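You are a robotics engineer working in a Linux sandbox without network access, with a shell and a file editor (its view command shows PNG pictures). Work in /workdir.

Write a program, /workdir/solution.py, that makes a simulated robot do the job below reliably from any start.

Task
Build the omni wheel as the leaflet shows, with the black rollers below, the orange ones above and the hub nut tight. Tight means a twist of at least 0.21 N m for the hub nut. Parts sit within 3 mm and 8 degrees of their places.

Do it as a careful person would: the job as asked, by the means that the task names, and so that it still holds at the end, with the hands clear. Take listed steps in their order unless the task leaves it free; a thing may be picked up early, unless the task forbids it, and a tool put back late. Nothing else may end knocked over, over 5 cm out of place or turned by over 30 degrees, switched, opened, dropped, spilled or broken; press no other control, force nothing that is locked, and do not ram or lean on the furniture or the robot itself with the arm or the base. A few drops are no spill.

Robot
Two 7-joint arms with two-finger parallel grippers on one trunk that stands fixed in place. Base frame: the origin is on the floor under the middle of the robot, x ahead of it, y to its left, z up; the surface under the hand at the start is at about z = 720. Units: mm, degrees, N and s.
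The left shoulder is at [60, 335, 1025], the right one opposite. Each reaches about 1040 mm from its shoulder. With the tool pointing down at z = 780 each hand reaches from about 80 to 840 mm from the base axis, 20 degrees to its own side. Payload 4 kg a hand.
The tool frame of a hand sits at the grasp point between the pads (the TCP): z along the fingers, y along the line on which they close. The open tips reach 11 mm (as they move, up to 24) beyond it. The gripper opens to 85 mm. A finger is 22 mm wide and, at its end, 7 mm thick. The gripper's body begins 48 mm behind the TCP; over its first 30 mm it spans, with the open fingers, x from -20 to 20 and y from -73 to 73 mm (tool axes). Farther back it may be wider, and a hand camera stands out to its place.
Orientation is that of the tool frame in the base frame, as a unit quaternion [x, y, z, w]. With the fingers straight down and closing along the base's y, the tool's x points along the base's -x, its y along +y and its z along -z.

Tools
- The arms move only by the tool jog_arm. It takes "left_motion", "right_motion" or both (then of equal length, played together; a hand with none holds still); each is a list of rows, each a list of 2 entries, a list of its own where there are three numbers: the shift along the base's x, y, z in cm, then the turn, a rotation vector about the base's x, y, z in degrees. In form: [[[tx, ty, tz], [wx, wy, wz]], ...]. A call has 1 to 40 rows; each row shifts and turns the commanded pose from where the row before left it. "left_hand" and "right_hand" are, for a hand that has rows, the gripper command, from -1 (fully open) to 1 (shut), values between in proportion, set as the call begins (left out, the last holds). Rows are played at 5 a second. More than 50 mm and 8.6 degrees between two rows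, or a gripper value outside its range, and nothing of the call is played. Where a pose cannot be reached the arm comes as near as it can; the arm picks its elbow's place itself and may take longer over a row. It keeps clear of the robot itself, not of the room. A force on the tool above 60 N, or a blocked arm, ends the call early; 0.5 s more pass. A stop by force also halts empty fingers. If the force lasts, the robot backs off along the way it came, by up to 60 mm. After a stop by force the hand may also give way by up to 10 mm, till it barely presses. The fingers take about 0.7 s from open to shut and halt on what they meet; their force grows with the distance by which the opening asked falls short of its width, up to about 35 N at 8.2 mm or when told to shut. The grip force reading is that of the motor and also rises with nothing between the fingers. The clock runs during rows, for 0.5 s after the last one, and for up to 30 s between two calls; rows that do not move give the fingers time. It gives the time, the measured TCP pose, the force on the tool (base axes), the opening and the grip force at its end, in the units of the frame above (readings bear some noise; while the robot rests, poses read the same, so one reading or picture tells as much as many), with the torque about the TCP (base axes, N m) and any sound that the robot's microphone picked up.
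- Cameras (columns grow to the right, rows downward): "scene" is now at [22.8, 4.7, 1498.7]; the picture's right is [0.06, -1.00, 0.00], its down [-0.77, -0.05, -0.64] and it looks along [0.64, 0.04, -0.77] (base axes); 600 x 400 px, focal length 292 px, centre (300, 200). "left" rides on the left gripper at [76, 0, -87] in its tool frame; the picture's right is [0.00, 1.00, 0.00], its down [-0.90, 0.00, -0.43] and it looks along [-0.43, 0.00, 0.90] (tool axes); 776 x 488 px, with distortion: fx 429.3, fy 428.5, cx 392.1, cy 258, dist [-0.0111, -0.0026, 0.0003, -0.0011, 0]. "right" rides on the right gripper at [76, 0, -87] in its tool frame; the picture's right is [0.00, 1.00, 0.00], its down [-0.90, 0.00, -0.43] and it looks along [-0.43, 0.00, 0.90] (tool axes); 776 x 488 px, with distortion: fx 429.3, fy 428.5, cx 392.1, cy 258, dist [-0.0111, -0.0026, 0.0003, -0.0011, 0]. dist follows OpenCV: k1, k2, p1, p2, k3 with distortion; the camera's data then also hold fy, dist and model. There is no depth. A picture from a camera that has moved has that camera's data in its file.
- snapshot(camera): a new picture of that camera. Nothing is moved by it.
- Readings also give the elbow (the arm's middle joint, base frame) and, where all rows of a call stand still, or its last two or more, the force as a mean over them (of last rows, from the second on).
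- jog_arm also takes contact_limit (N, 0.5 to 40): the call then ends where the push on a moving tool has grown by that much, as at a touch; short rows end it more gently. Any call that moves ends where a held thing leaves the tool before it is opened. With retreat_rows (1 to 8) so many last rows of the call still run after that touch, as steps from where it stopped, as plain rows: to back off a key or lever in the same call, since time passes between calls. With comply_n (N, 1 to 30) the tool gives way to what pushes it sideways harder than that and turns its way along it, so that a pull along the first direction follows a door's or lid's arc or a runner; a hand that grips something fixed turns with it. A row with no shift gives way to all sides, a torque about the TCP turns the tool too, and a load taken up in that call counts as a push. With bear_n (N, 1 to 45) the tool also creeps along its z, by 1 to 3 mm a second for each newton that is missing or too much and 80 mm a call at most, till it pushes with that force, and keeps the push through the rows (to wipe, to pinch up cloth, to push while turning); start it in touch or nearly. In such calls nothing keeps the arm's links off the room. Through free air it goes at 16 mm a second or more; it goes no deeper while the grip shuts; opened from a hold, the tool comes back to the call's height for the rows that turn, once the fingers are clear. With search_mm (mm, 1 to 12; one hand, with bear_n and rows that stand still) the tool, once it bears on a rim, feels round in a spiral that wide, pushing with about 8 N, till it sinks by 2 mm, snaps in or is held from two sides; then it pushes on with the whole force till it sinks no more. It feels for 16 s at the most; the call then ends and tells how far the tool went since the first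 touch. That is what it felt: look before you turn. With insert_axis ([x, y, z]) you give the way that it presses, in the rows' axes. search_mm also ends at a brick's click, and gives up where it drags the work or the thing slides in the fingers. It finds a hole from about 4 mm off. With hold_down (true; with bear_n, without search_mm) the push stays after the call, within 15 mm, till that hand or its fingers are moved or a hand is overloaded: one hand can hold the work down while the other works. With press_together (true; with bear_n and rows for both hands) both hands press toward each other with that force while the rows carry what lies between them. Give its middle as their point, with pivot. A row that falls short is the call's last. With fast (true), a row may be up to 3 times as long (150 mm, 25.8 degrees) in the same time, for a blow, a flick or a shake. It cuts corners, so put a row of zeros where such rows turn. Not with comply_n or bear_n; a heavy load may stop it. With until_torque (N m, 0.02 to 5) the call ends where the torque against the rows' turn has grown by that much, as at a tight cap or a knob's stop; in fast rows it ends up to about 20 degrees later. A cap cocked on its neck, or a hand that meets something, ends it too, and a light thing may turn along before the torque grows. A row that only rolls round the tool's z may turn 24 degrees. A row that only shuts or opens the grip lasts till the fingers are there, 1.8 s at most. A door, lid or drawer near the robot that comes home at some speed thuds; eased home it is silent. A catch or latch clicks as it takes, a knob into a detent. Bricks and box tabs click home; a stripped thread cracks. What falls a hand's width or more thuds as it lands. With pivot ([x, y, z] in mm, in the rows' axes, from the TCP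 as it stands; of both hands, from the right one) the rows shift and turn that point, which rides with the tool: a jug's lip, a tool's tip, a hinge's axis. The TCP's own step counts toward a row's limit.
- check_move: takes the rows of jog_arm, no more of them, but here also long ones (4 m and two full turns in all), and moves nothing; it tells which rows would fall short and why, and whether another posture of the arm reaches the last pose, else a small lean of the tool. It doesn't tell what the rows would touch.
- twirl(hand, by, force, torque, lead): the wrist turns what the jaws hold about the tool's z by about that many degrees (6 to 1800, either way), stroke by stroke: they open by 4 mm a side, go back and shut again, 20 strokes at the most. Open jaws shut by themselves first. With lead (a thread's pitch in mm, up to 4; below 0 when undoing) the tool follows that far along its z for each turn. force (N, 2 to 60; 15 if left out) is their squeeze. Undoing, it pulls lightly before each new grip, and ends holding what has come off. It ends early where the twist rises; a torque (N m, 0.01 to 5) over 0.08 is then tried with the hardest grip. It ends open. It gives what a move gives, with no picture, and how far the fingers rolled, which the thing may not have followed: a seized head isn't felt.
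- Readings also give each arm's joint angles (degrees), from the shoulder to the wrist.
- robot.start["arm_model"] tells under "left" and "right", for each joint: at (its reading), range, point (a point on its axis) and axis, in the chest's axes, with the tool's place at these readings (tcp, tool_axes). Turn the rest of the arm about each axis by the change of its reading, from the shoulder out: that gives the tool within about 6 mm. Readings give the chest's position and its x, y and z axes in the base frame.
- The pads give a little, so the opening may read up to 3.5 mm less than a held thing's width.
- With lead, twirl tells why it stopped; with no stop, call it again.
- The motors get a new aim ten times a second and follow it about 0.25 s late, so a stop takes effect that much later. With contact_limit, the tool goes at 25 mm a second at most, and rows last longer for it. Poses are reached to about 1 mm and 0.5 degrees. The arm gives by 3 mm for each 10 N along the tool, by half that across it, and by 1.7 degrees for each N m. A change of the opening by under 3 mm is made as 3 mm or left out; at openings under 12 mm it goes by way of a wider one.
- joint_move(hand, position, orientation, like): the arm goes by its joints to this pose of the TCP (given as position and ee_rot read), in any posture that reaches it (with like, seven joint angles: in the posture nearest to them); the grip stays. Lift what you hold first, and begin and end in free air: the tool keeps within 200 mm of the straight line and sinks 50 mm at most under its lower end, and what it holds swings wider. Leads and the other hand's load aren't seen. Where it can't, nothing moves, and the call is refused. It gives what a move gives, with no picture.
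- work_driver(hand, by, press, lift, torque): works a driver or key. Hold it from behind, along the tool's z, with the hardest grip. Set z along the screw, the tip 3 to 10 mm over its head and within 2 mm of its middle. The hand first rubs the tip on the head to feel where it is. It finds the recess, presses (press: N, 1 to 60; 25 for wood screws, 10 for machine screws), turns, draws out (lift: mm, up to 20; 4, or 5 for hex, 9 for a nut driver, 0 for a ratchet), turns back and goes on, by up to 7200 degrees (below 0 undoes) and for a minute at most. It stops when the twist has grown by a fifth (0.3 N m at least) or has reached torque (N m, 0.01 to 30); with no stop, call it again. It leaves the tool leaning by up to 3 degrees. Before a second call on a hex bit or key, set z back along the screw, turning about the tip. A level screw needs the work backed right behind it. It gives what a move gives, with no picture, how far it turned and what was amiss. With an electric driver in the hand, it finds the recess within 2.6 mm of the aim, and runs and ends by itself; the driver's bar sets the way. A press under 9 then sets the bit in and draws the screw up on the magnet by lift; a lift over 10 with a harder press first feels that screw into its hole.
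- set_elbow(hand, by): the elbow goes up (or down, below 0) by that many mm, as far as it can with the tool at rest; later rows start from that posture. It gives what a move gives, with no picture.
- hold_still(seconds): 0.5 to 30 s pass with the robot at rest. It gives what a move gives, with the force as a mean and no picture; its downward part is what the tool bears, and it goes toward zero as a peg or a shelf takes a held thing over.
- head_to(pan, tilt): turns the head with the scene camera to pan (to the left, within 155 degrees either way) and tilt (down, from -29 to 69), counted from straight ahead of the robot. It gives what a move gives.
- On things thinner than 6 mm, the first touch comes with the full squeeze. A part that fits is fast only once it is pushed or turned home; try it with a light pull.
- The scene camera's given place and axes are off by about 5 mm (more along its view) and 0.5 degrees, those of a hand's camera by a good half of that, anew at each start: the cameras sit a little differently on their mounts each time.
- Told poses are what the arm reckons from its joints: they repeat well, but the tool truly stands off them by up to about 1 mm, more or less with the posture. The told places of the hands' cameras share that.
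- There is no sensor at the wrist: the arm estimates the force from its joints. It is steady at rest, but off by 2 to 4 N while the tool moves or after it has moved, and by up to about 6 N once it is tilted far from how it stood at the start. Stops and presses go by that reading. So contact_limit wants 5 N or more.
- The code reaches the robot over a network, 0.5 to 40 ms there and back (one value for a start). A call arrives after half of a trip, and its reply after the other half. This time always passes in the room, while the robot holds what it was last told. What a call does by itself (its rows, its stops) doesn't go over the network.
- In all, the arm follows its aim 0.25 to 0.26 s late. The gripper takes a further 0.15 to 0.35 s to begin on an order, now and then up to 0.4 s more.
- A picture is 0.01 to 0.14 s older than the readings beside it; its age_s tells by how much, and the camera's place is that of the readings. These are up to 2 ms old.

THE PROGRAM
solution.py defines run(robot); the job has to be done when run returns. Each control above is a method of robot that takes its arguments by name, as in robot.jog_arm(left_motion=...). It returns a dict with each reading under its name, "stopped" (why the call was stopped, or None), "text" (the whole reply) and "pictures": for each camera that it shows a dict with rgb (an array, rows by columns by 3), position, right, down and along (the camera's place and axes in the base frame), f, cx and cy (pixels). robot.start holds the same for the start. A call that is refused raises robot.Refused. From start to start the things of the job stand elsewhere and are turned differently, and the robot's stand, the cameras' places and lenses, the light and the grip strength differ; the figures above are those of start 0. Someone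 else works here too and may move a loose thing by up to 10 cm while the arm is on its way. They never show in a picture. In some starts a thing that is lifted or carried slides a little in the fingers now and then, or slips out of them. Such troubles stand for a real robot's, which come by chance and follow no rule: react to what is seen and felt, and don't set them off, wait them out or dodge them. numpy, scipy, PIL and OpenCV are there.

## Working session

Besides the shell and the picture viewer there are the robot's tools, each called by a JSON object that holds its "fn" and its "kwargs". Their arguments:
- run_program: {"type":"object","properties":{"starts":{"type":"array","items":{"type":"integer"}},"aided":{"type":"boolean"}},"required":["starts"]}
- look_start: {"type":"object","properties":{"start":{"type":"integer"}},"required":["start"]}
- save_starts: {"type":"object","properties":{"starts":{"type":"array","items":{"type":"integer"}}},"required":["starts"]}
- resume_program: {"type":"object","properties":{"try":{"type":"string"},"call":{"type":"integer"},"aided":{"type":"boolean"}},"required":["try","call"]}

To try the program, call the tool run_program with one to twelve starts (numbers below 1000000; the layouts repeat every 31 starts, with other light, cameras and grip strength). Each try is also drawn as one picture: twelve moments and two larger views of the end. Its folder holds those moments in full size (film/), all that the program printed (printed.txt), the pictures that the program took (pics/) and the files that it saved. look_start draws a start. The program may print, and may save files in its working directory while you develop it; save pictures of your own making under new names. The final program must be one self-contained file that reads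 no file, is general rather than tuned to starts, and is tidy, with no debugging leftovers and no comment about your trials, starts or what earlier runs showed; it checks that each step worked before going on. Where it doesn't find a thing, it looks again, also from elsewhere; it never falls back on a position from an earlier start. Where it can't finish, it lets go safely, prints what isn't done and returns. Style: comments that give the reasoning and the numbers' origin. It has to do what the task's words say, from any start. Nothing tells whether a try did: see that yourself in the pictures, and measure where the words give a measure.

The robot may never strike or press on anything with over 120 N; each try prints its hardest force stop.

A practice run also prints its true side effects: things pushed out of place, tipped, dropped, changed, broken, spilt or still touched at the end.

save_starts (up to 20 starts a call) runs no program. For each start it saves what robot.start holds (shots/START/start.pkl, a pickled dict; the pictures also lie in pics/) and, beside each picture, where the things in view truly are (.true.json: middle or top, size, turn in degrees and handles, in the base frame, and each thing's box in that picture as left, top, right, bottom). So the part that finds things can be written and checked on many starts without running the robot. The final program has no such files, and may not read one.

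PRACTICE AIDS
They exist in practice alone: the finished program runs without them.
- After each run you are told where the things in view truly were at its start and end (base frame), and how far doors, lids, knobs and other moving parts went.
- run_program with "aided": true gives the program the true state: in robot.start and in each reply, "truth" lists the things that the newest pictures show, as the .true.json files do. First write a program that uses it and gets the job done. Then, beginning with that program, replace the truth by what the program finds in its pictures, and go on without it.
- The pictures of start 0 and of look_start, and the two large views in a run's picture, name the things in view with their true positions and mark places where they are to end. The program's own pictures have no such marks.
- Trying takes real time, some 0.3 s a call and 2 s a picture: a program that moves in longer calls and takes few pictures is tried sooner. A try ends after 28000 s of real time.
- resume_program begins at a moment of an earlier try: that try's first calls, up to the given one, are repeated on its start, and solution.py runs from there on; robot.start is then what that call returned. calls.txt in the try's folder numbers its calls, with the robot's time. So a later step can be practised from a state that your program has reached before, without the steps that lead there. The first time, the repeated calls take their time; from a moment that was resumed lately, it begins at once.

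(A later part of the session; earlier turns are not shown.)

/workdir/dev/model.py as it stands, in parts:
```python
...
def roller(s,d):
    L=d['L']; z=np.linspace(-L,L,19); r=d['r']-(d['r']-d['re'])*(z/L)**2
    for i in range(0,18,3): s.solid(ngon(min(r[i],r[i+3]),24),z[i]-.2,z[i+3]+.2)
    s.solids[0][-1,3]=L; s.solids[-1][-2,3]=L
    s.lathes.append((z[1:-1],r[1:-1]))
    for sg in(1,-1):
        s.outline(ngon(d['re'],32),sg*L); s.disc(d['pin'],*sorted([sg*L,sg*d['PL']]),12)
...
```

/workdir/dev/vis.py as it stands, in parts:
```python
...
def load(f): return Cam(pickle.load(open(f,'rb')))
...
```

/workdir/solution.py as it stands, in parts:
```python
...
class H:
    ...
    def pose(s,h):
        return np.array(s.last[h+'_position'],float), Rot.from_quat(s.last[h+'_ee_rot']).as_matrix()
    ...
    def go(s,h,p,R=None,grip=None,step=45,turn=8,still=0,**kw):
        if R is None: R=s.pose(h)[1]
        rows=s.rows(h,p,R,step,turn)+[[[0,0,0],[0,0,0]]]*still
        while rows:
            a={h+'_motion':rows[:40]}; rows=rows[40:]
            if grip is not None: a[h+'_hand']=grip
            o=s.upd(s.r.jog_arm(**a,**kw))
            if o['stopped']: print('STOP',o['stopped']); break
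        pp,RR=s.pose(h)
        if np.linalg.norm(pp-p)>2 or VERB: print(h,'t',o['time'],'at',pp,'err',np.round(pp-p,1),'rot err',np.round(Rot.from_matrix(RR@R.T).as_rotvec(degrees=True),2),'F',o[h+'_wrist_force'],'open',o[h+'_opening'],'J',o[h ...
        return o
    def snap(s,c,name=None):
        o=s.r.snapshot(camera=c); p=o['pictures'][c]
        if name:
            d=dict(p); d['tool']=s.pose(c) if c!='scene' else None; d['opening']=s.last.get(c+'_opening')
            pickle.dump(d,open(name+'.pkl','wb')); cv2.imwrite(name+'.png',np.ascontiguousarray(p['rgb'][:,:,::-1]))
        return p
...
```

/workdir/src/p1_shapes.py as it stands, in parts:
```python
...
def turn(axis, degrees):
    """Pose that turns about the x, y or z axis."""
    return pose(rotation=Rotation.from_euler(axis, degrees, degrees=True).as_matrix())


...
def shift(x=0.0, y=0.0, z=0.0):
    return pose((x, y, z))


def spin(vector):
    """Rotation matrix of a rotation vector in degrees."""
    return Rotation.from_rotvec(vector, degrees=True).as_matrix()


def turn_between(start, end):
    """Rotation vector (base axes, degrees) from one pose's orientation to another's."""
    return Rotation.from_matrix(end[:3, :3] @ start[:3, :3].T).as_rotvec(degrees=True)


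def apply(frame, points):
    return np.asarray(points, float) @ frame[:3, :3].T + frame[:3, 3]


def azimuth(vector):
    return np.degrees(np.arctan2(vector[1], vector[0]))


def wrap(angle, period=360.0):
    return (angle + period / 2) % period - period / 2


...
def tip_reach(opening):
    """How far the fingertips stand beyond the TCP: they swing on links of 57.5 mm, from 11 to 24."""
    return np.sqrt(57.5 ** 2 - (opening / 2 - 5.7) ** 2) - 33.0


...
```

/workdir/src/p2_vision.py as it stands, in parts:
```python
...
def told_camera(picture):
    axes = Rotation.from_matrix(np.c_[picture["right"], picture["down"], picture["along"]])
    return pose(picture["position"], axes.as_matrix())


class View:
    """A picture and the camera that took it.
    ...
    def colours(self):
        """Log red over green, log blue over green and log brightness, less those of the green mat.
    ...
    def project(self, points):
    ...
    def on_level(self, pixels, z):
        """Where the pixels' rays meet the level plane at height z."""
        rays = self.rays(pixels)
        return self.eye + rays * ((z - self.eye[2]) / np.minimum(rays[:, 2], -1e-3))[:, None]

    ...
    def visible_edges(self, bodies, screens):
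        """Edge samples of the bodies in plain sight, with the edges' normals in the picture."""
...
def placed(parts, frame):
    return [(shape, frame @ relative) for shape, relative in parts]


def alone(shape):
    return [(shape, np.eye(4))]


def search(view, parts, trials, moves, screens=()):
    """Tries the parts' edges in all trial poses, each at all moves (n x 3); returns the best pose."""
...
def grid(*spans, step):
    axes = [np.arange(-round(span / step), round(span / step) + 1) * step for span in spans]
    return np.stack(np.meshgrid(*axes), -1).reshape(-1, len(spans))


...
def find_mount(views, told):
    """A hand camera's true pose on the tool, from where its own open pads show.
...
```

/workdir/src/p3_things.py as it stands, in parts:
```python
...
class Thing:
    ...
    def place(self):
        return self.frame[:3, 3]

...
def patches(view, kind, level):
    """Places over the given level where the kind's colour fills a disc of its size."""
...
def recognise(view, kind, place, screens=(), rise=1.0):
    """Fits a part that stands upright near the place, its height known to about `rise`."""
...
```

View /workdir/pics/scenes.png

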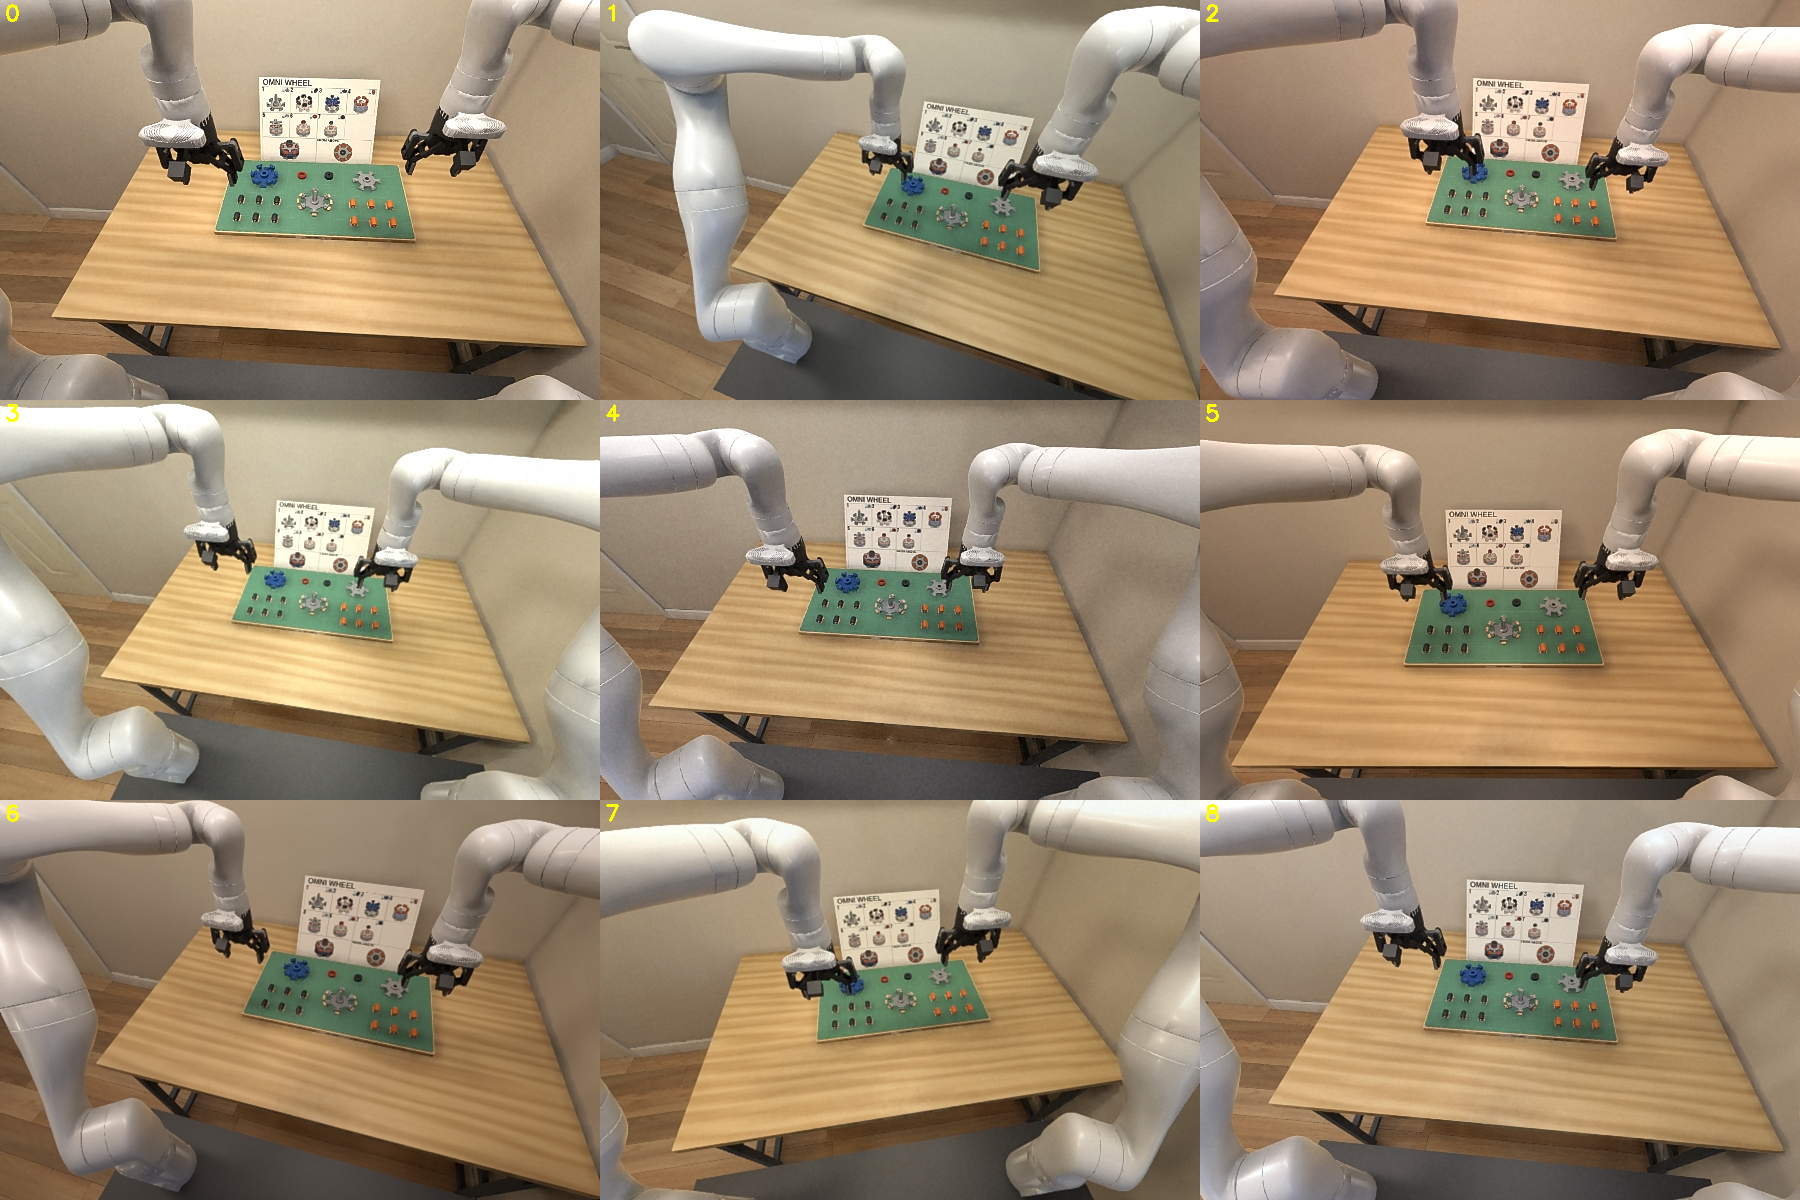

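```bash
cd /workdir && cat > src/p4_arm.py <<'E'


# ---------------------------------------------------------------- arms

class Trouble(Exception):
    """Something went wrong that the step at hand cannot mend."""


DOWN = turn("y", 180)                          # fingers down, the camera on the robot's side
UPPER_ARM, FOREARM, HAND = 421.0, 314.0, 309.6  # between the joints' axes, from the arm model
STILL = [[0, 0, 0], [0, 0, 0]]


def lean_and_yaw(tool):
    """Splits an orientation into the shortest lean from straight down, and a turn before that."""
    axis = np.cross([0, 0, -1], tool[:3, 2])
    lean = axis / max(norm(axis), 1e-9) * np.degrees(np.arcsin(min(norm(axis), 1)))
    return lean, azimuth((spin(-lean) @ tool[:3, :3] @ DOWN[:3, :3].T)[:, 0])


def row(step, rotation=(0, 0, 0)):
    return [[float(mm) / 10 for mm in step], [float(degrees) for degrees in rotation]]


def rows_along(way, pace):
    """A straight shift in equal rows of at most `pace` mm."""
    count = max(1, int(np.ceil(norm(way) / pace)))
    return [row(np.array(way) / count)] * count


class Arm:
    def __init__(self, robot, readings, side):
        self.robot, self.readings, self.side = robot, readings, side
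        self.outward = 1 if side == "left" else -1
        self.shoulder = np.array(readings["chest position"]) + [60, 335 * self.outward, 0]
        self.told_mount = self.mount = inv(self.tool) @ told_camera(readings["pictures"][side])
        self.parked = False

    def read(self, name):
        return np.array(self.readings[f"{self.side}_{name}"], float)

    @property
    def tool(self):
        return pose(self.read("position"), Rotation.from_quat(self.read("ee_rot")).as_matrix())

    @property
    def opening(self):
        return float(self.read("opening"))

    def call(self, control, **arguments):
        reply = getattr(self.robot, control)(**arguments)
        self.readings.update(reply)
        trace(self, control, arguments, reply)  # DEBUG
        return reply

    def jog(self, rows, opening=None, **options):
        """Plays the rows; returns why they were stopped, or None."""
        if opening is not None:
            options[f"{self.side}_hand"] = float(np.clip(1 - (opening + 0.3) / 42.5, -1, 1))
        self.parked = False
        for first in range(0, len(rows), 40):
            stopped = self.call("jog_arm", **{f"{self.side}_motion": rows[first:first + 40]}, **options)["stopped"]
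            if stopped:
                return stopped
        return None

    def view(self, picture):
        # The camera's axes are told with more digits than the tool's quaternion.
        tool = pose(self.read("position"), (told_camera(picture) @ inv(self.told_mount))[:3, :3])
        return View(picture, tool, self.mount, self.opening)

    def look(self):
        return self.view(self.call("snapshot", camera=self.side)["pictures"][self.side])

    def posture(self, tool, swivel=35.0):
        """The wrist's distance from the shoulder and its twist, bend and roll at a tool pose.

        The arm picks its elbow's place itself; it keeps it up and `swivel` degrees outward.
        """
        span = tool[:3, 3] - HAND * tool[:3, 2] - self.shoulder
        reach = norm(span)
        along = span / reach
        up = np.array([0, 0, 1]) - along * along[2]
        up = spin(-self.outward * swivel * along) @ up / norm(up)
        slope = np.arccos(np.clip((FOREARM ** 2 + reach ** 2 - UPPER_ARM ** 2) / (2 * FOREARM * reach), -1, 1))
        forearm = along * np.cos(slope) - up * np.sin(slope)
        under = -along * np.sin(slope) - up * np.cos(slope)
        twist = azimuth([tool[:3, 2] @ under, tool[:3, 2] @ np.cross(forearm, under)])
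        bend = np.degrees(np.arccos(np.clip(forearm @ tool[:3, 2], -1, 1)))
        return reach, twist, bend, azimuth(forearm @ tool[:3, :2])

    def strain(self, tool):
        """0 for an easy pose, about 1 for each limit that it comes close to.

        The limits: a straight arm (735 mm), a straight or folded wrist (0, 117), the roll's
        ends (175), and the other arm's side.
        """
        strains = []
        for swivel in (20, 50):
            reach, twist, bend, roll = self.posture(tool, swivel)
            across = -self.outward * min(tool[1, 3], tool[1, 3] - HAND * tool[1, 2], key=lambda y: self.outward * y)
            excess = [(reach - 660) / 50, (reach - 715) / 5, (50 - bend) / 25, (bend - 95) / 12,
                      (abs(twist) - 70) / 40, (abs(roll) - 135) / 25, (across - 100) / 120]
            strains.append((np.maximum(excess, 0) ** 2).sum())
        return max(strains)

    def rows_between(self, start, end, pace):
        """A straight way on which the hand turns round the side that its roll joint allows."""
        (lean, yaw), (last_lean, last_yaw) = lean_and_yaw(start), lean_and_yaw(end)
        roll = self.posture(end)[3] - self.posture(start)[3]
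        by = roll + wrap(last_yaw - yaw - roll)
        if abs(wrap(by)) < 15:  # no full circle for a small correction
            by = wrap(by)
        way = end[:3, 3] - start[:3, 3]
        count = int(np.ceil(max(norm(way) / pace, (abs(by) + norm(last_lean - lean)) / 8, 1)))
        frames = [pose(rotation=spin(lean + t * (last_lean - lean))) @ turn("z", yaw + t * by)
                  for t in np.linspace(0, 1, count + 1)]
        return [row(way / count, turn_between(one, other)) for one, other in zip(frames, frames[1:])]

    def move(self, *stops, opening=None, pace=35.0):
        """Goes through free air by way of the given tool poses, and comes to rest."""
        way = [self.tool, *stops]
        rows = [one for start, end in zip(way, way[1:]) for one in self.rows_between(start, end, pace)]
        last = np.array(rows.pop())
        stopped = self.jog(rows + [(last * share).tolist() for share in (0.65, 0.35)] + [STILL] * 2, opening)
        if stopped:
            raise Trouble(f"the {self.side} arm was stopped: {stopped}")
        if norm(self.tool[:3, 3] - stops[-1][:3, 3]) > 6 or norm(turn_between(self.tool, stops[-1])) > 3:
            raise Trouble(f"the {self.side} arm does not reach {np.round(stops[-1][:3, 3])}")

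    def line_up(self, target, tolerance=0.2):
        """Comes down onto a tool pose exactly.

        Friction leaves the joints up to 1 mm short, in a way that repeats for the same approach.
        So each correction is made higher up, and the last stretch is the descent that will follow.
        """
        for attempt in range(6):
            error, angle = target[:3, 3] - self.tool[:3, 3], turn_between(self.tool, target)
            if attempt and norm(error[:2]) < tolerance and abs(error[2]) < 0.5 and norm(angle) < 0.4:
                break
            rise = max(error[2] + 6, 0)
            count = int(np.ceil(max(norm(angle) / 4, norm([*error[:2], rise]) / 10, 1)))
            self.jog([row(np.array([*error[:2], rise]) / count, angle / count)] * count
                     + rows_along([0, 0, error[2] - rise], 2) + [STILL])

    def lower(self, depth, pace=1.2, limit=7):
        """Goes down until it has gone that far or touches; returns how far it fell short."""
        floor = self.tool[2, 3] - depth
        self.jog(rows_along([0, 0, -depth], pace), contact_limit=limit)
        return self.tool[2, 3] - floor
E
cat > src/p5_job.py <<'E'


# ---------------------------------------------------------------- the job

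TABLE = 720.0    # as the task gives it
BOARD = 20.0     # the board under the mat, as a first guess of the mat's height
CLEAR = 92.0     # fingertips or a held part this far over the mat pass the stud


def up(by, frame):
    return shift(z=by) @ frame


def grasp(kind, pitch):
    """The tool's pose in a part's frame, closing along its y.

    A pitch above 0 leans the hand away from its camera. The lower round corner of the pads
    (radius 5.5) is put on the part's middle, so that they bear on as much of its height as can be.
    """
    side = -5.5 * np.clip(pitch / 15, -1, 1)
    height = kind.grip + 5.5 + (5.5 - abs(side)) * abs(np.sin(np.radians(pitch)))
    return shift(z=height) @ turn("y", pitch) @ DOWN @ shift(-side, 0, 5.5 - tip_reach(kind.width))


class Job:
    def __init__(self, robot):
        readings = dict(robot.start)
        self.robot = robot
        self.arms = [Arm(robot, readings, side) for side in ("left", "right")]
        self.level = TABLE + BOARD
        self.loose = []      # things seen lying about
        self.wheel = None    # the spindle plate's pose
        self.stack = []      # plates on the shaft, with frames relative to the spindle plate
        self.seated = []     # rollers in their slots, likewise

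    # ------------------------------------------------------------ looking

    def find_mat(self, picture):
        view = View(picture)
        green = (norm(view.colours[..., :2], axis=2) < 0.15).astype(np.uint8)
        outlines = cv2.findContours(cv2.morphologyEx(green, cv2.MORPH_OPEN, np.ones((3, 3))),
                                    cv2.RETR_EXTERNAL, cv2.CHAIN_APPROX_SIMPLE)[0]
        points = view.on_level(max(outlines, key=cv2.contourArea), self.level)[:, :2].astype(np.float32)
        self.mat = cv2.boxPoints(cv2.minAreaRect(points))

    def notice(self, view):
        """Adds the parts that a view shows to those known."""
        screens = self.wheel_bodies() if self.wheel is not None else []
        kinds = LOOSE_KINDS if screens else (*LOOSE_KINDS, BASE_PLATE)
        found = [recognise(view, kind, place, screens) for kind in kinds for place in patches(view, kind, self.level)
                 if cv2.pointPolygonTest(self.mat, tuple(place[:2]), True) > -10
                 and not (screens and norm(place[:2] - self.wheel[:2, 3]) < 60)]
        kept = []
        for thing in sorted(found, key=lambda thing: -thing.share):
            if thing.share > 0.6 and not any(overlap(thing, other) for other in kept):
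                kept.append(thing)
        self.loose = kept + [old for old in self.loose if not any(overlap(old, new) for new in kept)]
        show(view, [thing.bodies for thing in kept], "notice", full=True)  # DEBUG
        return kept

    def wheel_parts(self):
        return alone(BASE) + [body for plate in self.stack for body in plate.bodies]

    def wheel_screens(self):
        return [(JIG, self.wheel)] + placed([body for roller in self.seated for body in roller.bodies], self.wheel)

    def wheel_bodies(self):
        return placed(self.wheel_parts(), self.wheel) + self.wheel_screens()

    def measure_wheel(self, views, screens=(), spread=(3, 3, 1, 0.3, 0.3, 3)):
        screens = views[-1].fingers + self.wheel_screens() + list(screens)
        frame = search(views[-1], self.wheel_parts(), [self.wheel], grid(4, 4, 0, step=0.5), screens)
        frame, share = fit(views, self.wheel_parts(), frame, spread, screens,
                           expected=pose(frame[:3, 3], turn("z", azimuth(frame[:, 0]))[:3, :3]))
        log("wheel", six(frame), share)  # DEBUG
        if share < 0.5:
            raise Trouble("the wheel is not where it was")
        self.wheel = pose(frame[:3, 3], turn("z", azimuth(frame[:, 0]))[:3, :3])
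        return frame

    def viewpoint(self, target, distance, arms=None):
        """The arm and tool pose that show a place at ease from that distance, above the fingers."""
        options = []
        for arm in arms or self.arms:
            for yaw in (0, 30, -30, 150, 180, 210):
                for pitch in (-10, 0, 10, 25):
                    tool = turn("z", yaw) @ turn("y", pitch) @ DOWN
                    camera = tool @ arm.mount
                    tool = shift(*(target - apply(camera, [0, -0.12 * distance, distance]))) @ tool
                    slant = np.degrees(np.arccos(-camera[2, 2]))
                    options.append((arm.strain(tool) + (slant / 40) ** 2 + 0.3 * arm.parked, arm, tool))
        return min(options, key=lambda option: option[0])[1:]

    def look_at(self, target, distance, arms=None, opening=85):
        arm, tool = self.viewpoint(np.array(target, float), distance, arms)
        self.travel(arm, tool, opening=opening)
        return arm, arm.look()

    # ------------------------------------------------------------ moving

    def park(self, arm):
        if not arm.parked:
            spot = shift(400, 340 * arm.outward, self.level + 200) @ turn("z", 90 * arm.outward) @ DOWN
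            arm.move(*self.way_over(arm, spot))
            arm.parked = True

    def way_over(self, arm, target, hang=28.0):
        """Up, across and down; `hang` is how far fingers or a held part reach below the TCP."""
        height = self.level + CLEAR + hang
        return [up(max(height - frame[2, 3], 0), frame) for frame in (arm.tool, target)] + [target]

    def travel(self, arm, target, opening=None, hang=28.0):
        for other in self.arms:
            if other is not arm:
                self.park(other)
        arm.move(*self.way_over(arm, target, hang), opening=opening)

    # ------------------------------------------------------------ steps

    def prepare(self):
        start = self.robot.start["pictures"]
        first_views = [arm.view(start[arm.side]) for arm in self.arms]
        self.find_mat(start["scene"])
        middle = np.array([*self.mat.mean(0), self.level])
        log("mat", self.mat)  # DEBUG
        for arm, first in zip(self.arms, first_views):
            picture = self.look_at(middle + [0, 130 * arm.outward, 0], 380, [arm])[1]
            arm.mount, share = find_mount([first, picture], arm.told_mount)
            log("mount", (arm.mount - arm.told_mount)[:3, 3], share)  # DEBUG
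            picture.frame = picture.tool @ arm.mount
            self.notice(picture)
        self.wheel = max((thing for thing in self.loose if thing.kind is BASE_PLATE), key=lambda thing: thing.share).frame
        self.loose = [thing for thing in self.loose if thing.kind is not BASE_PLATE]
        view = self.look_at(self.wheel[:3, 3] + [0, 0, 10], 230)[1]
        self.measure_wheel([view], spread=(5, 5, 5, 0.3, 0.3, 5))
        show(view, [placed(self.wheel_parts(), self.wheel)], "wheel")  # DEBUG
        self.level = self.wheel[2, 3]
        for thing in self.loose:  # DEBUG
            log(thing.kind.name, six(thing.frame), thing.share)  # DEBUG

    def pick(self, arm, thing, side, grip):
        """Takes a thing, turned by `side` about its vertical; returns whether it is in the hand."""
        kind = thing.kind
        self.travel(arm, up(30, thing.frame @ turn("z", side) @ grip), opening=kind.width + 13)
        view = arm.look()
        seen = recognise(view, kind, thing.place, self.wheel_bodies())
        log("seen", kind.name, six(seen.frame), seen.share)  # DEBUG
        show(view, [seen.bodies], "pick")  # DEBUG
        self.loose.remove(thing)
        if seen.share < 0.6:
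            self.notice(view)
            return False
        wanted = azimuth(thing.frame[:, 0]) + side
        yaw = wanted + (wrap(azimuth(seen.frame[:, 0]) - wanted, kind.period) if kind.period else 0)
        target = shift(*seen.place) @ turn("z", yaw) @ grip
        arm.line_up(up(18, target), tolerance=0.5)
        short = arm.lower(arm.tool[2, 3] - target[2, 3], pace=2.5)
        arm.jog([STILL], opening=0)
        log("gripped", short, arm.opening, six(inv(target) @ arm.tool))  # DEBUG
        return abs(arm.opening - kind.width) < 4

    def measure_held(self, view, kind, grip):
        """The held part's pose, which may have slid along the pads or swung between them."""
        expected = view.tool @ inv(grip)
        axes = expected[:3, :3]
        frame = search(view, kind.parts, [expected @ turn("y", angle) for angle in (0, -6, 6)],
                       grid(6, 0, 0, step=0.5) @ axes.T, view.fingers)
        spread = (4, 0.3, 1.0, 0.01, 2, 0.5) if kind.parts is LYING else (4, 0.3, 1.0, 0.5, 2, 3 if kind.period else 0.01)
        frame, share = fit([view], kind.parts, frame, spread, view.fingers, expected=expected, axes=axes)
        log("held", six(inv(expected) @ frame), share)  # DEBUG
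        return Thing(kind, frame, share)

    def slot(self, angle):
        """A roller's pose with its axle level with the posts' tops, x along the rim, y inward."""
        plate, top = (self.stack[-1].frame, MIDDLE_HEIGHT) if self.stack else (np.eye(4), BASE_HEIGHT)
        return plate @ turn("z", angle) @ shift(SLOT_RADIUS, 0, top) @ turn("z", 90)

    def fit_roller(self, kind, angle):
        blocked = not self.stack and angle % 180 == 90
        outward = 4 if self.stack else 7 if blocked else 9
        slot = self.slot(angle)
        grip = grasp(kind, 33)
        options = []
        for arm in self.arms:
            for way in (0, 180):
                goal = slot @ turn("x", outward) @ turn("z", way)
                cost = arm.strain(up(60, self.wheel @ goal @ grip)) + 0.2 * arm.parked
                for thing in self.loose:
                    if thing.kind is kind:
                        for side in (0, 180):
                            total = cost + arm.strain(up(60, thing.frame @ turn("z", side) @ grip))
                            options.append((total, arm, goal, thing, side))
        cost, arm, goal, thing, side = min(options, key=lambda option: option[0])
        log("plan", angle, arm.side, round(cost, 2), thing.place, side)  # DEBUG
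        if not self.pick(arm, thing, side, grip):
            return False
        self.travel(arm, up(16, self.wheel @ goal @ grip))
        view = arm.look()
        held = self.measure_held(view, kind, grip)
        self.measure_wheel([view], held.bodies)
        show(view, [held.bodies, placed(self.wheel_parts(), self.wheel)], "hover", screens=held.bodies)  # DEBUG
        target = self.wheel @ goal @ inv(held.frame) @ view.tool
        arm.line_up(up(10, target))
        log("lined up", six(arm.tool @ inv(up(10, target)))[3:], arm.tool[:3, 3] - up(10, target)[:3, 3])  # DEBUG
        short = arm.lower(arm.tool[2, 3] - target[2, 3] + (-0.3 if blocked else 1.0))
        log("lowered", short, arm.tool[:3, 3] - target[:3, 3], arm.read("wrist_force"))  # DEBUG
        arm.jog([STILL], opening=kind.width + 4.5)
        arm.move(up(45, arm.tool), pace=15)
        view = arm.look()
        expected = self.wheel @ up(-4, slot)
        frame, share = fit([view], kind.parts, expected, (2, 2, 2, 0.01, 3, 3), view.fingers + self.wheel_bodies(), axes=expected[:3, :3])
        log("seated", six(inv(expected) @ frame), share)  # DEBUG
        show(view, [placed(kind.parts, frame)], "seated")  # DEBUG
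        self.seated.append(Thing(kind, up(-4, slot)))
        return True


def overlap(one, other):
    return norm(one.place[:2] - other.place[:2]) < 0.8 * (one.kind.patch[1] + other.kind.patch[1])


def run(robot):
    job = Job(robot)
    job.prepare()
    for angle in range(30, 360, 60):
        job.fit_roller(BLACK_ROLLER, angle)
E
cat > src/p9_debug.py <<'E'


# DEBUG helpers
np.set_printoptions(suppress=True, linewidth=200, precision=2)
COUNT = [0, 0]
def six(T): return np.r_[T[:3, 3], Rotation.from_matrix(T[:3, :3]).as_rotvec(degrees=True)]
def log(*a): print(f"[{COUNT[1]}]", *[round(float(x), 2) if isinstance(x, (float, np.floating)) else x for x in a], flush=True)
def trace(arm, control, arguments, reply):
    COUNT[1] += 1
    with open("trace.txt", "a") as f:
        m = arguments.get(arm.side + "_motion")
        extra = {k: v for k, v in arguments.items() if not k.endswith("_motion")}
        print(COUNT[1], arm.side[0], control, len(m) if m else "", extra, "t", reply.get("time"), arm.read("position"), "F", arm.read("wrist_force"), "M", arm.read("moment"),
              "o", arm.opening, "J", arm.read("joint angles").round().astype(int), "model", np.round(arm.posture(arm.tool)).astype(int), "E", arm.read("elbow").round().astype(int), (reply.get("stopped") or "")[:150], file=f)
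        if control not in ("jog_arm", "snapshot") or "search_mm" in arguments: print("   ", reply["text"].split("time:")[0][:600], file=f)
def show(v, groups, label, screens=(), full=False):
    import pickle
    COUNT[0] += 1
    name = f"v{COUNT[0]:03d}_{label}"
    uvs = [v.project(v.visible_edges(g, v.fingers + [s for s in screens if not any(s is b for b in g)])[0]) for g in groups]
    im = v.rgb.astype(float); im = (255 * np.clip(im / np.percentile(im, 99.5), 0, 1) ** .75).astype(np.uint8)
    im = cv2.resize(im, None, fx=2, fy=2, interpolation=cv2.INTER_CUBIC)
    for uv, col in zip(uvs, [(255, 0, 0), (255, 255, 0), (0, 255, 255), (255, 0, 255)] * 9):
        for p in (uv + .5) * 2 - .5: cv2.circle(im, (int(round(p[0])), int(round(p[1]))), 1, col, -1)
    cv2.putText(im, name, (4, 18), 0, 0.6, (255, 255, 0), 1)
    cv2.imwrite(name + ".jpg", im[:, :, ::-1], [cv2.IMWRITE_JPEG_QUALITY, 85])
    ok, png = cv2.imencode(".png", v.rgb)
    pickle.dump(dict(png=png, frame=v.frame, focal=v.focal, centre=v.centre, dist=v.dist, tool=v.tool, opening=v.opening,
                     groups=[[f for s, f in g] for g in groups]), open(name + ".pkl", "wb"))
E
cat > build.py <<'E'
import sys,glob,re
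final='final' in sys.argv
parts=[open(f).read() for f in sorted(glob.glob('/workdir/src/p*.py')) if not (final and 'debug' in f)]
s=''.join(parts)
if final: s=''.join(l for l in s.splitlines(True) if '# DEBUG' not in l)
for a in sys.argv[1:]:
    if a.endswith('.py'): s+='\n\n'+open(a).read()
open('/workdir/solution.py','w').write(s); compile(s,'solution.py','exec'); print(len(s.splitlines()),'lines')
E
python3 build.py && python3 - <<'E'
exec(open('/workdir/solution.py').read())
import pickle
st=pickle.load(open('/workdir/shots/0/start.pkl','rb'))
for side in('left','right'):
    a=Arm(None,st,side); print(a.posture(a.tool,7 if side=='left' else 33),a.read('joint angles'))
    print(a.posture(turn('z',0)@a.tool@turn('z',-20),7 if side=='left' else 33))
st=pickle.load(open('/workdir/shots/4/start.pkl','rb')); v=View(st['pictures']['scene']); print(v.on_level([[458,365],[470,372]],0))
E
df -h /workdir | tail -1
```

```text
1002 lines
(np.float64(524.0054951067317), np.float64(5.112822590270091), np.float64(81.02250533242577), np.float64(-153.7656078053739)) [ -5.2  10.7 -30.2  89.7   5.4  81.1 154.7]
(np.float64(524.0054951067317), np.float64(5.112822590270091), np.float64(81.02250533242577), np.float64(-133.7656078053739))
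(np.float64(551.3379030169309), np.float64(-25.343697219896487), np.float64(84.71380817617293), np.float64(144.00355512657734)) [-28.8  28.7 -64.   82.6  25.7  84.4 145.2]
(np.float64(551.3379030169309), np.float64(-25.343697219896487), np.float64(84.71380817617293), np.float64(164.00355512657734))
[[ 319.88 -738.43    0.  ]
 [ 294.86 -786.53    0.  ]]
/dev/vda        252G  1.7G   80G   3% /
```

{"fn": "run_program", "kwargs": {"starts": [0]}}

```text
start 0: the program crashed; ended at 226 s after 104 calls; force stops 0; side effects: none; picture: runs/008_start0/film.png
truly, at the start (base frame, mm): black roller middle [565.0, 115.0, 750.0], turned -90.0 degrees; black roller middle [565.0, 175.0, 750.0], turned -90.0 degrees; black roller middle [565.0, 235.0, 750.0], turned -90.0 degrees; black roller middle [637.0, 115.0, 750.0], turned -90.0 degrees; black roller middle [637.0, 175.0, 750.0], turned -90.0 degrees; black roller middle [637.0, 235.0, 750.0], turned -90.0 degrees; orange roller middle [565.0, -135.0, 750.0], turned -90.0 degrees; orange roller middle [565.0, -195.0, 750.0], turned -90.0 degrees; orange roller middle [565.0, -255.0, 750.0], turned -90.0 degrees; orange roller middle [637.0, -135.0, 750.0], turned -90.0 degrees; orange roller middle [637.0, -195.0, 750.0], turned -90.0 degrees; orange roller middle [637.0, -255.0, 750.0], turned -90.0 degrees; middle plate middle [747.0, 170.0, 752.0], turned -90.0 degrees; cover plate middle [747.0, -190.0, 748.0], turned -90.0 degrees; thrust collar middle [762.0, 38.0, 744.0], turned -90.0 degrees; hub nut middle [762.0, -58.0, 747.0], turned -90.0 degrees
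truly, at the end (base frame, mm): black roller middle [642.0, 30.0, 751.0], turned -90.0 degrees; black roller middle [608.0, -30.0, 751.0], turned 30.0 degrees; black roller middle [565.0, 235.0, 750.0], turned -90.0 degrees; black roller middle [676.0, 10.0, 751.0], turned -150.0 degrees; black roller middle [607.0, 11.0, 751.0], turned 150.0 degrees; black roller middle [642.0, -50.0, 751.0], turned -90.0 degrees; orange roller middle [565.0, -135.0, 750.0], turned -90.0 degrees; orange roller middle [565.0, -195.0, 750.0], turned -90.0 degrees; orange roller middle [637.0, -135.0, 750.0], turned -90.0 degrees; orange roller middle [637.0, -195.0, 750.0], turned -90.0 degrees; middle plate middle [747.0, 170.0, 752.0], turned -90.0 degrees; cover plate middle [747.0, -190.0, 748.0], turned -90.0 degrees; thrust collar middle [762.0, 38.0, 744.0], turned -90.0 degrees; hub nut middle [762.0, -58.0, 747.0], turned -90.0 degrees; spindle plate middle [642.0, -10.0, 777.0], turned -90.0 degrees; green work board middle [677.0, -10.0, 733.0], turned -90.0 degrees
[636.21 174.69 749.74] 180
[50] seen black roller [636.79 174.29 750.51   0.    -0.04   0.05] 0.8
[54] gripped 0.27 18.7 [-0.04 -0.81 -0.35 -0.04 -0.01 -0.32]
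[56] held [-0.54 -0.15 -0.29 -0.    0.99  0.5 ] 0.78
[56] wheel [642.43  -9.9  740.8   -0.03  -0.06  -0.07] 0.78
[61] lined up [-0.27 -0.12  0.03] [-0.03  0.16 -0.05]
[62] lowered 0.75 [ 0.57 -0.14 -0.25] [-0.8 -0.3  1.5]
[65] seated [ 0.36 -0.39  3.24 -0.   -0.58 -0.34] 0.75
[65] plan 210 right 0.81 [564.14 174.92 749.77] 180
[68] seen black roller [564.72 174.67 750.04   0.    -0.01  -0.07] 0.68
[71] gripped -0.45 18.5 [-0.07 -0.22  0.38 -0.07  0.1  -0.09]
[73] held [ 0.37 -0.09  0.08 -0.    0.8   0.63] 0.68
[73] wheel [641.63  -9.75 739.97  -0.11   0.16   0.02] 0.81
[79] lined up [ 0.   -0.17 -0.09] [ 0.25 -0.06  0.15]
[80] lowered 0.45 [ 0.15  0.04 -0.55] [-1.6 -1.3  1. ]
[83] seated [-0.33 -0.55  2.49 -0.    1.49 -0.06] 0.73
[83] plan 270 left 1.9 [636.43 234.67 749.74] 180
[86] seen black roller [636.83 234.59 750.3   -0.    -0.03   0.91] 0.76
[90] gripped 0.78 18.7 [ 0.74 -0.69 -0.33 -0.04 -0.23  0.06]
[92] held [-0.26 -0.1  -0.47 -0.    0.74  0.04] 0.65
[92] wheel [641.67 -10.7  740.41  -0.1    0.18  -0.07] 0.76
[98] lined up [0.07 0.04 0.01] [ 0.15  0.08 -0.02]
[99] lowered 0.08 [0.65 0.68 0.38] [0.9 1.8 0.5]
[102] seated [ 0.31 -0.29  3.1   0.   -1.01  0.3 ] 0.54
[102] plan 330 right 1.93 [564.29 234.94 749.65] 180
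Traceback (most recent call last):
  File "solution.py", line 973, in run
    job.fit_roller(BLACK_ROLLER, angle)
    ~~~~~~~~~~~~~~^^^^^^^^^^^^^^^^^^^^^
  File "solution.py", line 942, in fit_roller
    if not self.pick(arm, thing, side, grip):
           ~~~~~~~~~^^^^^^^^^^^^^^^^^^^^^^^^
  File "solution.py", line 891, in pick
    self.travel(arm, up(30, thing.frame @ turn("z", side) @ grip), opening=kind.width + 13)
    ~~~~~~~~~~~^^^^^^^^^^^^^^^^^^^^^^^^^^^^^^^^^^^^^^^^^^^^^^^^^^^^^^^^^^^^^^^^^^^^^^^^^^^^
  File "solution.py", line 863, in travel
    arm.move(*self.way_over(arm, target, hang), opening=opening)
    ~~~~~~~~^^^^^^^^^^^^^^^^^^^^^^^^^^^^^^^^^^^^^^^^^^^^^^^^^^^^
  File "solution.py", line 726, in move
    raise Trouble(f"the {self.side} arm does not reach {np.round(stops[-1][:3, 3])}")
<run_path>.Trouble: the right arm does not reach [559. 235. 799.]
```

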